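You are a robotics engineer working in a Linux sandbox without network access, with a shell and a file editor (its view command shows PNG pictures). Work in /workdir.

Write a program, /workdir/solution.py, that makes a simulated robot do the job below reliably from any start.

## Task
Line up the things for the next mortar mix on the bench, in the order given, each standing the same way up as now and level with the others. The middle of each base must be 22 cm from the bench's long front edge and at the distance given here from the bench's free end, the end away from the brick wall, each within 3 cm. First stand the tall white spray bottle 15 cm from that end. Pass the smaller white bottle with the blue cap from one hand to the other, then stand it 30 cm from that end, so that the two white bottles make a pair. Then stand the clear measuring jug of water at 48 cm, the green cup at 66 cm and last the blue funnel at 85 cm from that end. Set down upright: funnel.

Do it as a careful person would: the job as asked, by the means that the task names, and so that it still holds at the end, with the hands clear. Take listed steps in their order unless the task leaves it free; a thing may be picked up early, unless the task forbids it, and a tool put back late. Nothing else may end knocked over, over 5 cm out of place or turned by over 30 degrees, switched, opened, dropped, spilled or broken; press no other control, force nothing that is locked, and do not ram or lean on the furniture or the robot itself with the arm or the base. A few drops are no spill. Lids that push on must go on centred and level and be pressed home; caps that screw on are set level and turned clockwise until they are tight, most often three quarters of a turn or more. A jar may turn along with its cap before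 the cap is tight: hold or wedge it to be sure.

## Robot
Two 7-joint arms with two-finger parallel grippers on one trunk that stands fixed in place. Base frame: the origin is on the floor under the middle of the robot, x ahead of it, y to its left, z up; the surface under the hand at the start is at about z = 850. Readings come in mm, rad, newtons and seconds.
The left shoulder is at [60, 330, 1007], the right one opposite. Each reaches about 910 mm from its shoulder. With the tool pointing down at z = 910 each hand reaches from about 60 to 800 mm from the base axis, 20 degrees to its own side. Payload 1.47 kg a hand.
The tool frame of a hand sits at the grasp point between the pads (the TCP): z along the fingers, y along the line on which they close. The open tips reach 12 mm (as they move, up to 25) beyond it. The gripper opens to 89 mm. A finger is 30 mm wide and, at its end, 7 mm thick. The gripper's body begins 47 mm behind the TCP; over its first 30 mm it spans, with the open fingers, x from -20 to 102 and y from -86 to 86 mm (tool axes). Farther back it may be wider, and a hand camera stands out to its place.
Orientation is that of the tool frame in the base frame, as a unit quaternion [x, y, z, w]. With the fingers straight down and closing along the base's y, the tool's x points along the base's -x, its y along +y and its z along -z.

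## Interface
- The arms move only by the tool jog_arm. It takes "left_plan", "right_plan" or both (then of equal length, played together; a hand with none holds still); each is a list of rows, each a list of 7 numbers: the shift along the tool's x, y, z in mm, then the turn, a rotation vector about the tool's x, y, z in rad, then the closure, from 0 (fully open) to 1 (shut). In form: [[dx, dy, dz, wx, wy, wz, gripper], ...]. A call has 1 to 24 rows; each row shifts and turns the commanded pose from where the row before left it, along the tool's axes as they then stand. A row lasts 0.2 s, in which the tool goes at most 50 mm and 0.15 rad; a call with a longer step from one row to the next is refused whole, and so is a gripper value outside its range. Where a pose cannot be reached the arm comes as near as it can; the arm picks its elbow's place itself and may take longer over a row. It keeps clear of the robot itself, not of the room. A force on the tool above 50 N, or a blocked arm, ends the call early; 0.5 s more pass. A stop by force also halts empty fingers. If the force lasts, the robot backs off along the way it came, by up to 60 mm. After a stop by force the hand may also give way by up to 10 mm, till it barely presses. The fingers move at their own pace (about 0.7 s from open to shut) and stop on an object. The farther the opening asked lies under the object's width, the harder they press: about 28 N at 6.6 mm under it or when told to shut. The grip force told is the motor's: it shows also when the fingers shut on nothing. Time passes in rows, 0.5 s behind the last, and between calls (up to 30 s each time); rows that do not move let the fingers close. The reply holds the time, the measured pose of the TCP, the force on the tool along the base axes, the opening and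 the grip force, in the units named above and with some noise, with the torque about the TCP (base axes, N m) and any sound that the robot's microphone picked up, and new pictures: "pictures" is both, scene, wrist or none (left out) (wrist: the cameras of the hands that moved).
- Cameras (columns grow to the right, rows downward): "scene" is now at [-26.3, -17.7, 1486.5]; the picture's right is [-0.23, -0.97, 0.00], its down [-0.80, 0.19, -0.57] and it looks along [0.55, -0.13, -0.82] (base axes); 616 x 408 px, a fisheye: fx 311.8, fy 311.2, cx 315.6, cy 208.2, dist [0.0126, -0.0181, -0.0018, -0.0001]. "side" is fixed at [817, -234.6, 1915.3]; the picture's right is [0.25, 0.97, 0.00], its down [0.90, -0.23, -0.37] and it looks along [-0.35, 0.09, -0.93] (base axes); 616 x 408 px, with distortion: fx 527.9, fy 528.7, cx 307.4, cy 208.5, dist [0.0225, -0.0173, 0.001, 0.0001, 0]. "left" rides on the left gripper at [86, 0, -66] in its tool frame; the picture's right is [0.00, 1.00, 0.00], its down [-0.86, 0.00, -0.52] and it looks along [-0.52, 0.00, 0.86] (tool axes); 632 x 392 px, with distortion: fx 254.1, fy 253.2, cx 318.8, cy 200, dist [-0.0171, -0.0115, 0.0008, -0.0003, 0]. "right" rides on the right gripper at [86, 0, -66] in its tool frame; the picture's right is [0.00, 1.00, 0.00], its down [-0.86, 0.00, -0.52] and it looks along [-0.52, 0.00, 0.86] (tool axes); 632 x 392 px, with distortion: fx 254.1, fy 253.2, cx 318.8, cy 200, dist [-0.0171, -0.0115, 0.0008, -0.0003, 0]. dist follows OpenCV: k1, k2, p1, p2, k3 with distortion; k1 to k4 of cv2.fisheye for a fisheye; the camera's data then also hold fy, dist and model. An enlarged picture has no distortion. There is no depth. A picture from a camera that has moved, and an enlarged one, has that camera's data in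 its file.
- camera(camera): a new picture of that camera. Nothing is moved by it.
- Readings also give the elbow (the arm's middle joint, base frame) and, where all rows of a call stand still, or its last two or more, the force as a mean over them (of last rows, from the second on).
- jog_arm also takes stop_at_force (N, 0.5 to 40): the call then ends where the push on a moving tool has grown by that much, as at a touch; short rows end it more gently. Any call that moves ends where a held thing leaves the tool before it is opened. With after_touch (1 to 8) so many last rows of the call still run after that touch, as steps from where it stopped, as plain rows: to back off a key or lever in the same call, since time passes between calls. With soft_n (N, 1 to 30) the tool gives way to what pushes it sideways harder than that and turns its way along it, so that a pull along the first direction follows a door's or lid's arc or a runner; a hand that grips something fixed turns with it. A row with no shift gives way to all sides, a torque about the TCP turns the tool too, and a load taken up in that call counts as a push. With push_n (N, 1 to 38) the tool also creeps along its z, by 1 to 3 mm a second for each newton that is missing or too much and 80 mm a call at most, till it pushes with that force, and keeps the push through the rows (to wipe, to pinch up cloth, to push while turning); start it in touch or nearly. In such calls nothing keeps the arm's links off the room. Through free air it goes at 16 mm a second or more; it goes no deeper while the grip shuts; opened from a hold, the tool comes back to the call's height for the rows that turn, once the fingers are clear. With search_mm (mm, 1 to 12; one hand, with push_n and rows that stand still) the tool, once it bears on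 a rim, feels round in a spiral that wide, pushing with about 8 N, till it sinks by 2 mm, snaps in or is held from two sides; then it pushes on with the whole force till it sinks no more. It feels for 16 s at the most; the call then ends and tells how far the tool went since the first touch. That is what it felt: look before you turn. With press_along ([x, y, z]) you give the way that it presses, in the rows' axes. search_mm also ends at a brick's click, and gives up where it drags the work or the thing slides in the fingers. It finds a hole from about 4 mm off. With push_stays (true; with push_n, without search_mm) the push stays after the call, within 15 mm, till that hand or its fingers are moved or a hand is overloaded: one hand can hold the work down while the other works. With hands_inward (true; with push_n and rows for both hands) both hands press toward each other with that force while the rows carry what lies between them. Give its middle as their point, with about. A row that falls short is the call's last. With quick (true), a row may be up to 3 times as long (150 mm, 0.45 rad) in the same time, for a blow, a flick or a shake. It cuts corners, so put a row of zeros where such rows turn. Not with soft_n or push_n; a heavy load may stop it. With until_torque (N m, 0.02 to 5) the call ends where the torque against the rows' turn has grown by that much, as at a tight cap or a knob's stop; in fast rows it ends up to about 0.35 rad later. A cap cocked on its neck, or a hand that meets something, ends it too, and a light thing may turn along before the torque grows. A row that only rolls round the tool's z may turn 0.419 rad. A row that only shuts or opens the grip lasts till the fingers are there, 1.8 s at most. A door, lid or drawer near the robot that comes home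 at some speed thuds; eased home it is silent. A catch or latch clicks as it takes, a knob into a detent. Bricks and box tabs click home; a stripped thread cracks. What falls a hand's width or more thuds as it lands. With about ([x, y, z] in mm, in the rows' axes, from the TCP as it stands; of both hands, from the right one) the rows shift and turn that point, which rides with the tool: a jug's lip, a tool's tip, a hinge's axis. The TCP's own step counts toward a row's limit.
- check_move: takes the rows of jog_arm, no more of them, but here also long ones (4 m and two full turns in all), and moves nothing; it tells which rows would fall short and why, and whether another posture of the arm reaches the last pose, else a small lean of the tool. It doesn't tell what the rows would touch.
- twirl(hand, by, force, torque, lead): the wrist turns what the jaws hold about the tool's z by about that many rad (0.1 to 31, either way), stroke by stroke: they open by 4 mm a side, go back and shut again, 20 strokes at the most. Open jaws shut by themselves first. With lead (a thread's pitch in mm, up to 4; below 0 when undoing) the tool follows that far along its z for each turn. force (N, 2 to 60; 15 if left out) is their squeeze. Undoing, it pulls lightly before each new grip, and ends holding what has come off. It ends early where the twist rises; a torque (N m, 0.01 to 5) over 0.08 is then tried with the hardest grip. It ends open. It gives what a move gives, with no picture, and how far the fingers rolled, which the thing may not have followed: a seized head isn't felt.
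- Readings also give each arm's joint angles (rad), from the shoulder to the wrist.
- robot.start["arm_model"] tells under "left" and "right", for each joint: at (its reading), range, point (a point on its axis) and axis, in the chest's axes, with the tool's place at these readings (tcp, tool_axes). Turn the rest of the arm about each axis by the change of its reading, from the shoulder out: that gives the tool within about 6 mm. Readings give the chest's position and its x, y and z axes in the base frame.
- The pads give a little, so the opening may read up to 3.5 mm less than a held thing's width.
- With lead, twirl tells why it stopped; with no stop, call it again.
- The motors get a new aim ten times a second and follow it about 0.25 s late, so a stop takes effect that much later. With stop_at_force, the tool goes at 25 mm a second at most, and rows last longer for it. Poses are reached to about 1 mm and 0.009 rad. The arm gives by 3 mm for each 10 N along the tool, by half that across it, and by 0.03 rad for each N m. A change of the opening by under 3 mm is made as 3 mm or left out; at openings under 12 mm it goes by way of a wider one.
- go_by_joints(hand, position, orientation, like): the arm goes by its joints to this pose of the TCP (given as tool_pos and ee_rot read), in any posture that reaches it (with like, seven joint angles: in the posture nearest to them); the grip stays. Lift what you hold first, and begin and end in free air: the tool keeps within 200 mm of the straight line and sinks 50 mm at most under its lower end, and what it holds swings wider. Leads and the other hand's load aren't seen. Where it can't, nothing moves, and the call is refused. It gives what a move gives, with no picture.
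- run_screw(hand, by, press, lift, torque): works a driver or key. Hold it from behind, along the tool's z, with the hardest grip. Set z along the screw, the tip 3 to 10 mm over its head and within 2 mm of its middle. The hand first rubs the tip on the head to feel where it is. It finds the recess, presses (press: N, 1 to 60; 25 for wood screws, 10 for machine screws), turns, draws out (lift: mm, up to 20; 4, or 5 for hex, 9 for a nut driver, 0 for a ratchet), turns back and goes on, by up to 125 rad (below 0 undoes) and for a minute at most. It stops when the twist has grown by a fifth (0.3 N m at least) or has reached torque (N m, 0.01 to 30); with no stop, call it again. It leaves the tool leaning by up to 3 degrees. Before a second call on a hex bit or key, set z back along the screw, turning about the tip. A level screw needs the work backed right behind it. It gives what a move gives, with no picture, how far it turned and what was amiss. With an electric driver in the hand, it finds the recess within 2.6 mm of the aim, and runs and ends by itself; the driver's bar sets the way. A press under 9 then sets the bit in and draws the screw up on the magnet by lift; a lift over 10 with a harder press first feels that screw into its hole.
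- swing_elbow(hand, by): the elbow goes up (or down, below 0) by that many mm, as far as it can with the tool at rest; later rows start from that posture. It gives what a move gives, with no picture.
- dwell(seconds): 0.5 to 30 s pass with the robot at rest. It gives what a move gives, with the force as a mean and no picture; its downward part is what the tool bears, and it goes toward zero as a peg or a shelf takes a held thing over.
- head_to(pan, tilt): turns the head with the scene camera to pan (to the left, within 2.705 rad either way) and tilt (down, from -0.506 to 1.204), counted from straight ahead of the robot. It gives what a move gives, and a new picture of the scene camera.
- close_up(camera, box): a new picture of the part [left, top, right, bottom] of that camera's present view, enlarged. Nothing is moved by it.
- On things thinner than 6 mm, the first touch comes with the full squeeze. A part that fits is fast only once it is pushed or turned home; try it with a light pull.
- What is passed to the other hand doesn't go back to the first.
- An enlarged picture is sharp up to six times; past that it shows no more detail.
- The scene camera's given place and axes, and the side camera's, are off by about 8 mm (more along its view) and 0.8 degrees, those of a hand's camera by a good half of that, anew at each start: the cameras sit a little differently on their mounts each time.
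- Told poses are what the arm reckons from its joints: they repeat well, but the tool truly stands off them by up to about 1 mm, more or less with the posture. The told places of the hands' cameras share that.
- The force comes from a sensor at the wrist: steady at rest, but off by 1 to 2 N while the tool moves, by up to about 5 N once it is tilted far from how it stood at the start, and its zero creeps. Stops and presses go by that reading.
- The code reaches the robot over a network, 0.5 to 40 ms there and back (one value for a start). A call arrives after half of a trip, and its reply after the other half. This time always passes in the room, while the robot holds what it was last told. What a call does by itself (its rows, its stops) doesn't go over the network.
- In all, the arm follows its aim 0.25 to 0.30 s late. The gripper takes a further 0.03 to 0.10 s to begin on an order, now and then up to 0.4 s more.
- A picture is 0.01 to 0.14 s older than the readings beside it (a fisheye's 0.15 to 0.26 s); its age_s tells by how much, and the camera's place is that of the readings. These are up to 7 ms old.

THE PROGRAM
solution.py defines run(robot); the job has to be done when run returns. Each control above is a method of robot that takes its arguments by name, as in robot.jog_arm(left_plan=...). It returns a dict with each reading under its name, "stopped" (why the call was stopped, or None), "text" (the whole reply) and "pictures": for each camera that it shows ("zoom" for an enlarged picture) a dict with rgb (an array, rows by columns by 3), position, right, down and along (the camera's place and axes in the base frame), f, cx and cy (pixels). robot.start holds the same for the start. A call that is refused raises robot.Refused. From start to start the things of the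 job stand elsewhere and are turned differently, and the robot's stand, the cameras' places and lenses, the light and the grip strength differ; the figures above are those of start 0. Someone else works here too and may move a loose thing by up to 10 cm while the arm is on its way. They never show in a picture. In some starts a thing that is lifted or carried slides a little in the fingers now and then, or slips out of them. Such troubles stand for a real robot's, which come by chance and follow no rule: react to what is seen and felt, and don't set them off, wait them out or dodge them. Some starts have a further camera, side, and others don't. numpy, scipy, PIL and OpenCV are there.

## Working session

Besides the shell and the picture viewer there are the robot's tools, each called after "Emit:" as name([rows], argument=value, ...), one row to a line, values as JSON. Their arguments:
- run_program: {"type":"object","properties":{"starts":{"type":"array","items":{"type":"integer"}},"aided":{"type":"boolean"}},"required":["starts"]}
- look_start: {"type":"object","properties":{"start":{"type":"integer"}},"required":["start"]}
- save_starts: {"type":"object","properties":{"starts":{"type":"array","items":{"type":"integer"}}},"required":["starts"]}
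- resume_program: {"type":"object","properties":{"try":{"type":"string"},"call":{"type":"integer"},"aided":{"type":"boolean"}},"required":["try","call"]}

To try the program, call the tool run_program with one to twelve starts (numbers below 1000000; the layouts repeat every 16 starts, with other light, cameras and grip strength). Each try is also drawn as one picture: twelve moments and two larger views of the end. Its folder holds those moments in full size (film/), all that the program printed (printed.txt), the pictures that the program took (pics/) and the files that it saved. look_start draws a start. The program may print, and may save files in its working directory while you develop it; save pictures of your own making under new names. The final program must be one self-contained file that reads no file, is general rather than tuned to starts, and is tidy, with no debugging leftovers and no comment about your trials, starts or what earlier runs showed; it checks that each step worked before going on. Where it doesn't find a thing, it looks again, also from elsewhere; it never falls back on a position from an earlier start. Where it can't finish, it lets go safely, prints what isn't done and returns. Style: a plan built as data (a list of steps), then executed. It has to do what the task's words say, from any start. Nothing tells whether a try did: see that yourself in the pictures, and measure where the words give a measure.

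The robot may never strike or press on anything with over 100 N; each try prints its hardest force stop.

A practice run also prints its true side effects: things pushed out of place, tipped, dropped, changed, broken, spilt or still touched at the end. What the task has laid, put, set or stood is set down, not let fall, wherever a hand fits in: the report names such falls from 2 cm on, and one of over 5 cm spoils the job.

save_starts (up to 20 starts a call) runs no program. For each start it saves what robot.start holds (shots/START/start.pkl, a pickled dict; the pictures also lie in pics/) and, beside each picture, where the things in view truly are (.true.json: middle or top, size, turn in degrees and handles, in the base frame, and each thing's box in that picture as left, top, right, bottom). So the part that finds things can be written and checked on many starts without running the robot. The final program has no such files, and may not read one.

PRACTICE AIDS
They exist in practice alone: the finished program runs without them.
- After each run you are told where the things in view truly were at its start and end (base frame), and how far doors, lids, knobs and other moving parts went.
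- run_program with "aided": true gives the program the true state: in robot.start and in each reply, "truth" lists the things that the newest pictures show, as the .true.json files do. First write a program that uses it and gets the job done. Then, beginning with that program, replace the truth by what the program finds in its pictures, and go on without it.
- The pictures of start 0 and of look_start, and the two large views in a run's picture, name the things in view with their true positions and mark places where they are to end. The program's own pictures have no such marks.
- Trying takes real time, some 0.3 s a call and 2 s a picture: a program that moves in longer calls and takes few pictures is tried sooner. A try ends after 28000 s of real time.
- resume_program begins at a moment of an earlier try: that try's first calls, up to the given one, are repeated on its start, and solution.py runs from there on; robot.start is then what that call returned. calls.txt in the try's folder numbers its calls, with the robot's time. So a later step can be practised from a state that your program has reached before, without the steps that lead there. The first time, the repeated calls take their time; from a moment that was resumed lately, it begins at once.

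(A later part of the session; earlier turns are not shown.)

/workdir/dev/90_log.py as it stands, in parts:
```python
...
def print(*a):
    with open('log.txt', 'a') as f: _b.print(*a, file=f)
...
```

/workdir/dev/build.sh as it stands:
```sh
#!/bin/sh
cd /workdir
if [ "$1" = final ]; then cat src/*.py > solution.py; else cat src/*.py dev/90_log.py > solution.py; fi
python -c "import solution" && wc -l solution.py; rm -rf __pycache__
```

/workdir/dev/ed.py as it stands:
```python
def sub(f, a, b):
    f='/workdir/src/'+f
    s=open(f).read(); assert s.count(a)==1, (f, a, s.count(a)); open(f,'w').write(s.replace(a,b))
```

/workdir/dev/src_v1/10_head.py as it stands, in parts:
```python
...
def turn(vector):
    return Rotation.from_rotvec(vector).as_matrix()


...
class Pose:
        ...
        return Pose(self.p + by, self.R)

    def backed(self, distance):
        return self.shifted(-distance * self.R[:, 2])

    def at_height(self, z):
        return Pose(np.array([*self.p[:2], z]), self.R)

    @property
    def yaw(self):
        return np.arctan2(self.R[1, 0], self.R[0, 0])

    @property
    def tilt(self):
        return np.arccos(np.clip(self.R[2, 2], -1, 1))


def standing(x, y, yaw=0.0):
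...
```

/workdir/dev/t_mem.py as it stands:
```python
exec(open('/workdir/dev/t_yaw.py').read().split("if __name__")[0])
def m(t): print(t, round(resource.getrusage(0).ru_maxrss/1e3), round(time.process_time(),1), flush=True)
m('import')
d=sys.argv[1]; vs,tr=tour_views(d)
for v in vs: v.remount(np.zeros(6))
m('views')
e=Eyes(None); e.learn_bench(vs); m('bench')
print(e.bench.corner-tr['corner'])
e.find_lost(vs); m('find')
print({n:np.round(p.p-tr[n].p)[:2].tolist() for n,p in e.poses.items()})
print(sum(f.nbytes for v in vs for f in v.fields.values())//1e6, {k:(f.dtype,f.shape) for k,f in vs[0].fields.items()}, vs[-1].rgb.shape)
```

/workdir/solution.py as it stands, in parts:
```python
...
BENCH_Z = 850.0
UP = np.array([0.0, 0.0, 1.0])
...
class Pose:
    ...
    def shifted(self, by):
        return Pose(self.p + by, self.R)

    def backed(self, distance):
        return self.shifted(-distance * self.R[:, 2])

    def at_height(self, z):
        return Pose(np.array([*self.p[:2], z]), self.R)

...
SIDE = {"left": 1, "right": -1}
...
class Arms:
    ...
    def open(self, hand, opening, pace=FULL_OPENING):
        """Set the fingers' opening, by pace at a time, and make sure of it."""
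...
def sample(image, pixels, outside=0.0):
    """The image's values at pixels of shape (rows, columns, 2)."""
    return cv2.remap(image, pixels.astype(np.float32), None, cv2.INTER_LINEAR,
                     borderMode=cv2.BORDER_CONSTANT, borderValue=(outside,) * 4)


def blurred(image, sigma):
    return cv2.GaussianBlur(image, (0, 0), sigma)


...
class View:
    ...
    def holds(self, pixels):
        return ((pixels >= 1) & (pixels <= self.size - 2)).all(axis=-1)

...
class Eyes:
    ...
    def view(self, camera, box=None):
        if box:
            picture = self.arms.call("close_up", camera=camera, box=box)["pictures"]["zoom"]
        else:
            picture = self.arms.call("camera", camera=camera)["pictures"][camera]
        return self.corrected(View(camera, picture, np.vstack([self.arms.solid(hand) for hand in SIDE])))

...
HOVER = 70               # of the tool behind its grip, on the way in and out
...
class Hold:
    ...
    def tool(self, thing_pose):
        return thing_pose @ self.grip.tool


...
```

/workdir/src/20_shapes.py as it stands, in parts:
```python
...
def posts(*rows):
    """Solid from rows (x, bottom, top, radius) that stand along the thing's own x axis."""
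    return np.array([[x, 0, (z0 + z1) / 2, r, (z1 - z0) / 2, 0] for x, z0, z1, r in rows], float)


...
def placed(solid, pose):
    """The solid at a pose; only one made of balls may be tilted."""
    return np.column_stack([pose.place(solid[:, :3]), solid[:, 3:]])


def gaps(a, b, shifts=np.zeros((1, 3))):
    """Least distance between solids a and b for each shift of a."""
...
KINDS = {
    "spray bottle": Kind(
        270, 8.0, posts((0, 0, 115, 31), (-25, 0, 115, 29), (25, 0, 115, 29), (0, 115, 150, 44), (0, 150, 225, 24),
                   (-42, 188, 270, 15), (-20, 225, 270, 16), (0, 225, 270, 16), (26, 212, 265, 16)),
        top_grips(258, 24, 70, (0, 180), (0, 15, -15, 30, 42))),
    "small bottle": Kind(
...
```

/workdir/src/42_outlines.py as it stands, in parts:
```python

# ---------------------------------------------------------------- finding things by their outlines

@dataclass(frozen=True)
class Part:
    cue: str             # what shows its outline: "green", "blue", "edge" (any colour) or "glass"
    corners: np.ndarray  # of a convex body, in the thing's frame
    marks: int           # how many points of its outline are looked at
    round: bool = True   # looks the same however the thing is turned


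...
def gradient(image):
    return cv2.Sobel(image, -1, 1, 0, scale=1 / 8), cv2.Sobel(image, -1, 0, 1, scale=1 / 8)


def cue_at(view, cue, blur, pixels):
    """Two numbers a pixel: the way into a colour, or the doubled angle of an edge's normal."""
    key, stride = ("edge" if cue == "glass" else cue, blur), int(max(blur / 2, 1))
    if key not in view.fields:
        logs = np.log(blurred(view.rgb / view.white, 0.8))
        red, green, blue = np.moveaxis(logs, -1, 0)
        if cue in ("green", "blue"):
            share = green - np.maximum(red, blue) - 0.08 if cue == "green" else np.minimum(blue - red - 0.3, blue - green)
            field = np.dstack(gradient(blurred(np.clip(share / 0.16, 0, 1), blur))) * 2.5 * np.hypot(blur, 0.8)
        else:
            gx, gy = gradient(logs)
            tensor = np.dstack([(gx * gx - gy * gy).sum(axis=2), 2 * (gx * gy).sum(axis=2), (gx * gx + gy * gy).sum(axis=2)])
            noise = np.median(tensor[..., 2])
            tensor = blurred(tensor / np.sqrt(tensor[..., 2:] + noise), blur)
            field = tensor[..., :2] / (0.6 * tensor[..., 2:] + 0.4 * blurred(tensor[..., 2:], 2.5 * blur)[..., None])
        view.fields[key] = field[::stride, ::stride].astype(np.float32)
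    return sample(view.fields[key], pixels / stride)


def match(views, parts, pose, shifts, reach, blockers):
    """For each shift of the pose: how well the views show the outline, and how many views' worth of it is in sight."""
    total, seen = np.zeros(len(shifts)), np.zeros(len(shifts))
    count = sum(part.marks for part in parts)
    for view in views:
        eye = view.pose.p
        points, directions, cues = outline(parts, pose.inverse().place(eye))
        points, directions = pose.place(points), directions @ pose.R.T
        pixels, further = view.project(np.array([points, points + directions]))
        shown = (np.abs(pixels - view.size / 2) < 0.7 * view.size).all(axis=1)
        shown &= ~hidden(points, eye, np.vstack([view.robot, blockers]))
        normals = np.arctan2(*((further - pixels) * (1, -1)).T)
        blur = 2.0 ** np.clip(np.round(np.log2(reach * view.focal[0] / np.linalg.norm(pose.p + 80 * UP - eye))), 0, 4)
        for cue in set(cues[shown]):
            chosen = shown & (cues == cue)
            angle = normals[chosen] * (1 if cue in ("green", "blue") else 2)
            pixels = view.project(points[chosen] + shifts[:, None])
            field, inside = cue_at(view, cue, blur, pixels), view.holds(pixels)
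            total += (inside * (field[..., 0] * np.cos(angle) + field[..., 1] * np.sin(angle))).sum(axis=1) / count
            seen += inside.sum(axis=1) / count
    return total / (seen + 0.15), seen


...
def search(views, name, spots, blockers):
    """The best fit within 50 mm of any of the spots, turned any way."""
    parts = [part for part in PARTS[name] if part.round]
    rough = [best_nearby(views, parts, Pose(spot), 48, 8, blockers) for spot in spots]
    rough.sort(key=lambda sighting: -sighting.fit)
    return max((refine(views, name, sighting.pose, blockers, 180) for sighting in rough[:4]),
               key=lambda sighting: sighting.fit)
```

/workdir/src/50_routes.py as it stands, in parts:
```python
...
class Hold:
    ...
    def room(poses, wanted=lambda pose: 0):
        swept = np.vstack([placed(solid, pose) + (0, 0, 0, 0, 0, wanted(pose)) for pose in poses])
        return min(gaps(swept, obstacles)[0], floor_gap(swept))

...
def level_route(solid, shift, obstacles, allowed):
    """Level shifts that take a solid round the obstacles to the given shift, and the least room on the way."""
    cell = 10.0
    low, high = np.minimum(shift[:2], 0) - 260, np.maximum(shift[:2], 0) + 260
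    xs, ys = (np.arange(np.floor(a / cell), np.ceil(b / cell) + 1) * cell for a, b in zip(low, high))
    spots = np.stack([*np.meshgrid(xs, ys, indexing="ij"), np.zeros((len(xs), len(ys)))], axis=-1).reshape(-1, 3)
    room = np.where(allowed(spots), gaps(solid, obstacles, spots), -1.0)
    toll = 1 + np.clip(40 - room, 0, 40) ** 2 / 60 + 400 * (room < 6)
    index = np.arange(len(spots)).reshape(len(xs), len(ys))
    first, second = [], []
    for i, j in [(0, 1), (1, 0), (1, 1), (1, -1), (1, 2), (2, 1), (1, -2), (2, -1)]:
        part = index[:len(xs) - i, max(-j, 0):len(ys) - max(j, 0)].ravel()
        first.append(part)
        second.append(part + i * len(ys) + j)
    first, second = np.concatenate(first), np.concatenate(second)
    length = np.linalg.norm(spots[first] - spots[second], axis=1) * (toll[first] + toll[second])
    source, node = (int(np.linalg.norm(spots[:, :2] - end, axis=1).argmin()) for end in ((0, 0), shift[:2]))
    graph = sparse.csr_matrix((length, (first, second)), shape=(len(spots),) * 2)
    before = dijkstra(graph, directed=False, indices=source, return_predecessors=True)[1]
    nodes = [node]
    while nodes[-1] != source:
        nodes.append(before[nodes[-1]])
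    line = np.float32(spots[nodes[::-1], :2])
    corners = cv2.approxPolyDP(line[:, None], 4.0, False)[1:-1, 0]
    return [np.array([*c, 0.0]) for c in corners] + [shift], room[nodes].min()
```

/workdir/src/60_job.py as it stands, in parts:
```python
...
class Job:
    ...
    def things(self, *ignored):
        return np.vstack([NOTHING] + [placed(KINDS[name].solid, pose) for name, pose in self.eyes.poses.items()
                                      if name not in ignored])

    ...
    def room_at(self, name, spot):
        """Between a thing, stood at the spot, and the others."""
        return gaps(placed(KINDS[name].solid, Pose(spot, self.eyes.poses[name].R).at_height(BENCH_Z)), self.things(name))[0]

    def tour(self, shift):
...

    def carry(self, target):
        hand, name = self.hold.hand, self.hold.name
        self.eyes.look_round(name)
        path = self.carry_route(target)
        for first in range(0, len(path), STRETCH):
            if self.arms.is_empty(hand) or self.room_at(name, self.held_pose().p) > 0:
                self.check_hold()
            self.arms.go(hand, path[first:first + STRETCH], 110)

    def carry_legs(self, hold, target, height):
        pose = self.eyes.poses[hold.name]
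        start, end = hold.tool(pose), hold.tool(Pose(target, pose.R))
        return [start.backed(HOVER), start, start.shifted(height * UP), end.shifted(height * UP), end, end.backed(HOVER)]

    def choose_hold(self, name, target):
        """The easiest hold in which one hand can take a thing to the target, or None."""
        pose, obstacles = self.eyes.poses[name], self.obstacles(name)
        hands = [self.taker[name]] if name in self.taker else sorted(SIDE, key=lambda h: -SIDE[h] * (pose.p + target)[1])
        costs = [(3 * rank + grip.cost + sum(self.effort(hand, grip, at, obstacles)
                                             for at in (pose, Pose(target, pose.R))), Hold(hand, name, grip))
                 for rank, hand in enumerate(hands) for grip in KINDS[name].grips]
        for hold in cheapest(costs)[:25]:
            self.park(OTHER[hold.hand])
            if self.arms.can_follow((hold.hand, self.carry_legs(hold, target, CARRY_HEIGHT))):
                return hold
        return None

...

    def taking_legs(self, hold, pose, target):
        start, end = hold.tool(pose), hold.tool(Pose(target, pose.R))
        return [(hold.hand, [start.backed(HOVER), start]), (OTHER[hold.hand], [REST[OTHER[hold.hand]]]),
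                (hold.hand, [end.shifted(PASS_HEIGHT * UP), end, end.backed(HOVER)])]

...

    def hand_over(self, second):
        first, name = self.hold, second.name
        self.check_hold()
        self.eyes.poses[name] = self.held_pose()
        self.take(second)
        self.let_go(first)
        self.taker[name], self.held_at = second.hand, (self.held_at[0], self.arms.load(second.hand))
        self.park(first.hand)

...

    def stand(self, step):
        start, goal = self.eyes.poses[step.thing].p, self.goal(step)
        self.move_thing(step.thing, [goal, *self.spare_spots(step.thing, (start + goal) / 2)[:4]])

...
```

```bash
cd /workdir && python - <<'EOF'
import sys; sys.path.insert(0,'dev')
from ed import sub
sub('42_outlines.py', '''def cue_at(view, cue, blur, pixels):
    """Two numbers a pixel: the way into a colour, or the doubled angle of an edge's normal."""
    key, stride = ("edge" if cue == "glass" else cue, blur), int(max(blur / 2, 1))
    if key not in view.fields:
        logs = np.log(blurred(view.rgb / view.white, 0.8))
        red, green, blue = np.moveaxis(logs, -1, 0)
        if cue in ("green", "blue"):
            share = green - np.maximum(red, blue) - 0.08 if cue == "green" else np.minimum(blue - red - 0.3, blue - green)
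            field = np.dstack(gradient(blurred(np.clip(share / 0.16, 0, 1), blur))) * 2.5 * np.hypot(blur, 0.8)
        else:
            gx, gy = gradient(logs)
            tensor = np.dstack([(gx * gx - gy * gy).sum(axis=2), 2 * (gx * gy).sum(axis=2), (gx * gx + gy * gy).sum(axis=2)])
            noise = np.median(tensor[..., 2])
            tensor = blurred(tensor / np.sqrt(tensor[..., 2:] + noise), blur)
            field = tensor[..., :2] / (0.6 * tensor[..., 2:] + 0.4 * blurred(tensor[..., 2:], 2.5 * blur)[..., None])
        view.fields[key] = field[::stride, ::stride].astype(np.float32)
    return sample(view.fields[key], pixels / stride)
''', '''def colour_field(logs, colour, blur):
    """The way into a colour at each pixel of a picture's logarithm."""
    red, green, blue = np.moveaxis(logs, -1, 0)
    share = green - np.maximum(red, blue) - 0.08 if colour == "green" else np.minimum(blue - red - 0.3, blue - green)
    return np.dstack(gradient(blurred(np.clip(share / 0.16, 0, 1), blur))) * 2.5 * np.hypot(blur, 0.8)


def edge_field(logs, blur):
    """The doubled angle of the edges' normal at each pixel of a picture's logarithm, as a vector."""
    gx, gy = gradient(logs)
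    tensor = np.dstack([term.sum(axis=2) for term in (gx * gx - gy * gy, 2 * gx * gy, gx * gx + gy * gy)])
    noise = np.median(tensor[..., 2])
    tensor = blurred(tensor / np.sqrt(tensor[..., 2:] + noise), blur)
    return tensor[..., :2] / (0.6 * tensor[..., 2:] + 0.4 * blurred(tensor[..., 2:], 2.5 * blur)[..., None])


def cue_at(view, cue, blur, pixels):
    """The two numbers of a cue's field at each of the pixels."""
    key, stride = (cue if cue in COLOURS else "edge", blur), int(max(blur / 2, 1))
    if key not in view.fields:
        logs = np.log(blurred(view.rgb / view.white, 0.8))
        vectors = colour_field(logs, cue, blur) if cue in COLOURS else edge_field(logs, blur)
        view.fields[key] = vectors[::stride, ::stride].astype(np.float32)
    return sample(view.fields[key], pixels / stride)
''')
sub('42_outlines.py', '''(1 if cue in ("green", "blue") else 2)''', '''(1 if cue in COLOURS else 2)''')
sub('42_outlines.py', '''            field, inside = cue_at(view, cue, blur, pixels), view.holds(pixels)
            total += (inside * (field[..., 0] * np.cos(angle) + field[..., 1] * np.sin(angle))).sum(axis=1) / count
''', '''            found, inside = cue_at(view, cue, blur, pixels), view.holds(pixels)
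            total += (inside * (found[..., 0] * np.cos(angle) + found[..., 1] * np.sin(angle))).sum(axis=1) / count
''')
sub('42_outlines.py', '''outlines

@dataclass(frozen=True)
class Part:
    cue: str             # what shows its outline: "green", "blue", "edge" (any colour) or "glass"
''', '''outlines

COLOURS = ("green", "blue")


@dataclass(frozen=True)
class Part:
    cue: str             # what shows its outline: one of the COLOURS, "edge" (any colour) or "glass"
''')
sub('20_shapes.py', '''        270, 8.0, posts((0, 0, 115, 31), (-25, 0, 115, 29), (25, 0, 115, 29), (0, 115, 150, 44), (0, 150, 225, 24),
                   (-42, 188,''', '''        270, 8.0, posts((0, 0, 115, 31), (-25, 0, 115, 29), (25, 0, 115, 29), (0, 115, 150, 44), (0, 150, 225, 24),
                        (-42, 188,''')
sub('60_job.py', '''        return gaps(placed(KINDS[name].solid, Pose(spot, self.eyes.poses[name].R).at_height(BENCH_Z)), self.things(name))[0]
''', '''        pose = Pose(spot, self.eyes.poses[name].R).at_height(BENCH_Z)
        return gaps(placed(KINDS[name].solid, pose), self.things(name))[0]
''')
sub('60_job.py', '''    def carry_legs(self, hold, target, height):
        pose = self.eyes.poses[hold.name]
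        start, end = hold.tool(pose), hold.tool(Pose(target, pose.R))
        return [start.backed(HOVER), start, start.shifted(height * UP), end.shifted(height * UP), end, end.backed(HOVER)]
''', '''    def carry_legs(self, hold, target, height):
        """The tool poses that a hand must reach to pick a thing up and set it down at the target."""
        pose, lift = self.eyes.poses[hold.name], height * UP
        start, end = hold.tool(pose), hold.tool(Pose(target, pose.R))
        return [start.backed(HOVER), start, start.shifted(lift), end.shifted(lift), end, end.backed(HOVER)]
''')
sub('60_job.py', '''        hands = [self.taker[name]] if name in self.taker else sorted(SIDE, key=lambda h: -SIDE[h] * (pose.p + target)[1])
''', '''        nearer_first = sorted(SIDE, key=lambda hand: -SIDE[hand] * (pose.p + target)[1])
        hands = [self.taker[name]] if name in self.taker else nearer_first
''')
sub('60_job.py', '''    def carry(self, target):
''', '''    def carry(self, target):
        """Take the held thing to above the target; a slipping hold ends the move where there is room to set down."""
''')
sub('60_job.py', '''    def taking_legs(self, hold, pose, target):
''', '''    def taking_legs(self, hold, pose, target):
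        """The taker comes in, the giver leaves, and the taker sets the thing down at the target."""
''')
sub('60_job.py', '''    def stand(self, step):
''', '''    def stand(self, step):
        """Take a thing to its goal or, where no one hold reaches that, to a spare spot on the way."""
''')
sub('60_job.py', '''    def hand_over(self, second):
''', '''    def hand_over(self, second):
        """The giver opens only once the taker has a proper hold."""
''')
EOF
dev/build.sh final && python dev/t_mem.py runs/021_start72 | head -6; cat src/*.py | awk 'length > 120 {print NR": "length": "$0}'
python - <<'EOF'
import ast,re
src=open('/workdir/solution.py').read(); t=ast.parse(src)
names=set()
for n in ast.walk(t):
    if isinstance(n,(ast.FunctionDef,ast.ClassDef)): names.add(n.name)
    elif isinstance(n,ast.Name) and isinstance(n.ctx,ast.Store): names.add(n.id)
    elif isinstance(n,ast.alias): names.add((n.asname or n.name).split('.')[0])
    elif isinstance(n,ast.arg): names.add(n.arg)
    elif isinstance(n,ast.Attribute) and isinstance(n.ctx,ast.Store): names.add(n.attr)
print([n for n in names if len(re.findall(r'\b'+n+r'\b',src))<2])
print([ (i+1,l) for i,l in enumerate(src.split('\n')) if re.search(r'\.tilt|truth|open\(\"|debug|TODO',l)])
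EOF
```

```text
1359 solution.py
import 116 0.5
views 155 0.6
bench 227 10.9
[-2.18177282  1.80741363  0.        ]
find 311 23.2
{'spray bottle': [-0.0, 2.0], 'small bottle': [1.0, 1.0], 'jug': [-0.0, 2.0], 'funnel': [1.0, 1.0], 'cup': [1.0, 2.0]}
['run', '__matmul__']
[]
```

```bash
cd /workdir && python - <<'EOF'
import ast,re
src=open('/workdir/solution.py').read(); t=ast.parse(src)
defs=set(); used=set()
for n in ast.walk(t):
    if isinstance(n,(ast.FunctionDef,ast.ClassDef)): defs.add(n.name)
    elif isinstance(n,ast.Name): (defs if isinstance(n.ctx,ast.Store) else used).add(n.id)
    elif isinstance(n,ast.alias): defs.add((n.asname or n.name).split('.')[0])
    elif isinstance(n,ast.arg): defs.add(n.arg)
    elif isinstance(n,ast.Attribute): (defs if isinstance(n.ctx,ast.Store) else used).add(n.attr)
print(defs-used)
# unused locals per function
for f in ast.walk(t):
    if isinstance(f,ast.FunctionDef):
        st={n.id for n in ast.walk(f) if isinstance(n,ast.Name) and isinstance(n.ctx,ast.Store)}|{a.arg for a in f.args.args}
        ld={n.id for n in ast.walk(f) if isinstance(n,ast.Name) and isinstance(n.ctx,ast.Load)}
        if st-ld-{'_','self'}: print(f.name, st-ld)
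EOF
grep -n "standing(\|\.tilt" dev/*.py | head
```

```text
{'__matmul__', 'run', 'standing', '_', '__init__', 'tilt'}
dev/60_job_v1.py:22:        return (pose.tilt < 0.1 and np.linalg.norm((pose.p - self.goal(step))[:2]) < CLOSE_ENOUGH
dev/aided_v1.py:90:def standing(x, y, yaw=0.0):
dev/aided_v1.py:126:    if pose.tilt > 0.35 and solid[:, 4].any():
dev/aided_v1.py:495:        return (pose.tilt < 0.1 and np.linalg.norm((pose.p - self.goal(step))[:2]) < CLOSE_ENOUGH
```

```bash
cd /workdir && python - <<'EOF'
import sys; sys.path.insert(0,'dev')
from ed import sub
sub('10_head.py', '''
    @property
    def tilt(self):
        return np.arccos(np.clip(self.R[2, 2], -1, 1))


def standing(x, y, yaw=0.0):
    return Pose(np.array([x, y, BENCH_Z]), turn(yaw * UP))
''', '')
EOF
L="runs/01[4567]_*/log.txt runs/02*/log.txt"
echo calib; grep -h "^calibrate" $L | awk '{print $2}' | sort -n | tr '\n' ' '; echo; echo clear; grep -h "^clearness" $L | awk '{print $2}' | sort -n | tr '\n' ' '; echo
for n in "spray bottle" "small bottle" jug cup funnel; do echo "$n: $(grep -h "found $n" $L | sed 's/.*found [a-z ]*//' | awk '{print $1}' | sort -n | head -8 | tr '\n' ' ')"; done
echo room; grep -h "route room" $L | awk '{print $3}' | sort -n | head -20 | tr '\n' ' '; echo; grep -h "^tour" $L | sort | uniq -c | sort -rn | sed 's/{.*//' | awk '{a[$2 $3 $4 $5]+=$1} END{for(k in a)print k,a[k]}'
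grep -h "^[a-z ]*: " $L | grep -v "^Done" | sed 's/^[a-z ]*: //' | sort | uniq -c | sort -rn
```

```text
calib
3260 3377 3402 3416 3430 3528 3547 3600 3601 3637 3641 3655 3663 3663 3677 3692 3694 3697 3707 3724 3732 3737 3752 3760 3765 3786 3802 3808 3816 3845 3850 3874 3877 3886 3906 3910 3912 3912 3918 3931 3935 3935 3940 3943 3948 4048 4103 4105 4232 4282 
clear
0.31 0.33 0.34 0.35 0.36 0.36 0.37 0.37 0.4 0.4 0.41 0.41 0.42 0.42 0.42 0.42 0.43 0.44 0.44 0.44 0.44 0.45 0.45 0.45 0.45 0.47 0.47 0.48 0.48 0.48 0.48 0.48 0.48 0.48 0.49 0.49 0.49 0.49 0.49 0.49 0.5 0.5 0.5 0.5 0.51 0.51 0.51 0.51 0.52 0.54 
spray bottle: 0.68 0.69 0.69 0.70 0.70 0.71 0.71 0.71 
small bottle: 0.63 0.65 0.67 0.67 0.71 0.72 0.72 0.73 
jug: 0.51 0.55 0.57 0.59 0.60 0.61 0.61 0.61 
cup: 0.61 0.63 0.64 0.64 0.65 0.65 0.66 0.66 
funnel: 0.68 0.69 0.69 0.69 0.71 0.71 0.71 0.73 
room
12 13 13 13 14 15 17 18 18 19 19 20 20 20 21 21 22 22 22 23 
tour(0,0,0) 50
      8 the small bottle slipped in the left hand
      5 the funnel slipped in the right hand
      4 the funnel is not where it was
      3 the spray bottle slipped in the left hand
      2 the right hand stopped 1 mm short (stopped in row 5 (right hand): the held thing left the tool; the commanded pose is now the measured one)
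      2 the jug is not where it was
      2 the cup is not where it was
      1 the right hand stopped 1 mm short (stopped in row 4 (right hand): the held thing left the tool; the commanded pose is now the measured one)
      1 the jug slipped in the right hand
      1 the funnel is not between the fingers
      1 the cup slipped in the right hand
      1 row 1 (row 1: the arm is stretched; short by 13.0 mm and 0.0 rad; no clear posture reaches the last pose from here; it doe
```

```bash
cd /workdir && L="runs/01[4567]_*/log.txt runs/02*/log.txt"; grep -B4 -A3 "jug is not where\|not between the fingers" $L | grep -v "trigger\|bottle cap" | cut -c6-190; grep -h "truth.*moved" $L | grep -v "trigger\|bottle cap" | awk '{s=$0; sub(/.*\[ */,"",$0)} {print s}' | python -c "
import sys,re,numpy as np
for l in sys.stdin:
    m=re.search(r'truth (.*) moved \[(.*?)\] tilt (\d+)',l)
    v=np.array(m[2].split(),float)
    if np.hypot(*v[:2])>25 or int(m[3])>4: print(l.strip()[8:])
"
```

```text
015_start27/log.txt-     see 117 small bottle left fit 0.58 seen 1.7 shift 4 err [ 2. -1.  0.] 0
015_start27/log.txt-== jug call 119 t 174.2
015_start27/log.txt-   take right az 81 cost 0.0 [-56.   9. 123.] at [ 696. -154.  850.]
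015_start27/log.txt-     see 127 jug right fit 0.59 seen 1.8 shift 2 err [-0. -0.  0.] 0
015_start27/log.txt:jug: the jug is not where it was
015_start27/log.txt-== jug call 131 t 192.6
015_start27/log.txt-   take right az -45 cost 0.0 [-40. -40. 123.] at [ 696. -152.  850.]
015_start27/log.txt-     see 136 jug right fit 0.57 seen 1.9 shift 1 err [ 1. -0.  0.] 0

015_start36/log.txt-     see 97 small bottle left fit 0.57 seen 1.8 shift 1 err [ 1. -0.  0.] 0
015_start36/log.txt-== jug call 99 t 159.1
015_start36/log.txt-   take right az 93 cost 0.0 [-56.  -3. 123.] at [ 708. -136.  850.]
015_start36/log.txt-     see 107 jug right fit 0.66 seen 1.7 shift 1 err [-0. -1.  0.] 0
015_start36/log.txt:jug: the jug is not where it was
015_start36/log.txt-== jug call 111 t 176.8
015_start36/log.txt-   take right az -60 cost 0.0 [-49. -28. 123.] at [ 708. -135.  850.]
015_start36/log.txt-     see 115 jug right fit 0.67 seen 0.9 shift 1 err [-0. -2.  0.] 0

017_start39/log.txt-     see 217 funnel right fit 0.76 seen 0.8 shift 1 err [ 1. 14.  0.] 0
017_start39/log.txt-      * truth funnel moved [ -6. -80.  -1.] tilt 0 z [850.0, 975.0] t 277.2
017_start39/log.txt-     see 221 funnel right fit 0.62 seen 1.4 shift 95 err [ 2. -1.  0.] -2
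017_start39/log.txt-   let go 221 right [440. -68. 952.] [-0.1, 0.0, -0.4] 60.5
017_start39/log.txt:funnel: the funnel is not between the fingers
017_start39/log.txt-untwist right [ 330. -420. 1230.] [-0.2 -0.4 -0.3  1.7  0.3  2.  -1.9]
017_start39/log.txt-== funnel call 229 t 290.3
017_start39/log.txt-   take right az 87 cost 0.0 [  0.   0. 102.] at [ 435. -162.  850.]
cup moved [75. 37.  0.] tilt 0 z [850.0, 935.0] t 191.0
funnel moved [ 27. -95.   0.] tilt 0 z [850.0, 975.0] t 247.2
jug moved [-9. -2. 18.] tilt 11 z [854.0, 1026.0] t 147.4
spray bottle moved [  6.  57. -26.] tilt 7 z [847.0, 1129.0] t 65.2
funnel moved [ -6. -80.  -1.] tilt 0 z [850.0, 975.0] t 277.2
small bottle moved [ 0. -9. 29.] tilt 6 z [875.0, 1047.0] t 120.3
small bottle moved [-7. -6. 16.] tilt 6 z [861.0, 1036.0] t 153.8
small bottle moved [  1.   1. -13.] tilt 6 z [848.0, 1023.0] t 160.8
small bottle moved [-17. -17.   1.] tilt 10 z [847.0, 1026.0] t 163.4
funnel moved [  2. -58.   0.] tilt 0 z [850.0, 975.0] t 257.2
cup moved [-1.  0.  6.] tilt 7 z [850.0, 949.0] t 196.2
spray bottle moved [-19.  33. -27.] tilt 5 z [848.0, 1127.0] t 83.0
funnel moved [-18. -66.   0.] tilt 0 z [850.0, 975.0] t 215.3
funnel moved [ 57. -47.   0.] tilt 0 z [850.0, 975.0] t 222.6
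cup moved [ 26. -11.   0.] tilt 0 z [850.0, 935.0] t 191.9
```

```bash
cd /workdir && python - <<'EOF'
import sys; sys.path.insert(0,'dev')
from ed import sub
sub('50_routes.py', '''    """Level shifts that take a solid round the obstacles to the given shift, and the least room on the way."""
''', '''    """Level shifts that take a solid round the obstacles to the given shift, and the least room on the way.

    A tight start is not held against a route that leads straight out of it.
    """
''')
sub('50_routes.py', '''    return [np.array([*c, 0.0]) for c in corners] + [shift], room[nodes].min()
''', '''    leeway = np.maximum(10 - np.linalg.norm(spots[nodes], axis=1) / 2, 0)
    return [np.array([*c, 0.0]) for c in corners] + [shift], (room[nodes] + leeway).min()
''')
EOF
dev/build.sh; (for i in $(seq 400); do free -m | awk 'NR==2{print $3}'; sleep 5; done > /tmp/mem.log 2>&1 &) ; sleep 1; echo started
```

```text
1439 solution.py
started
```

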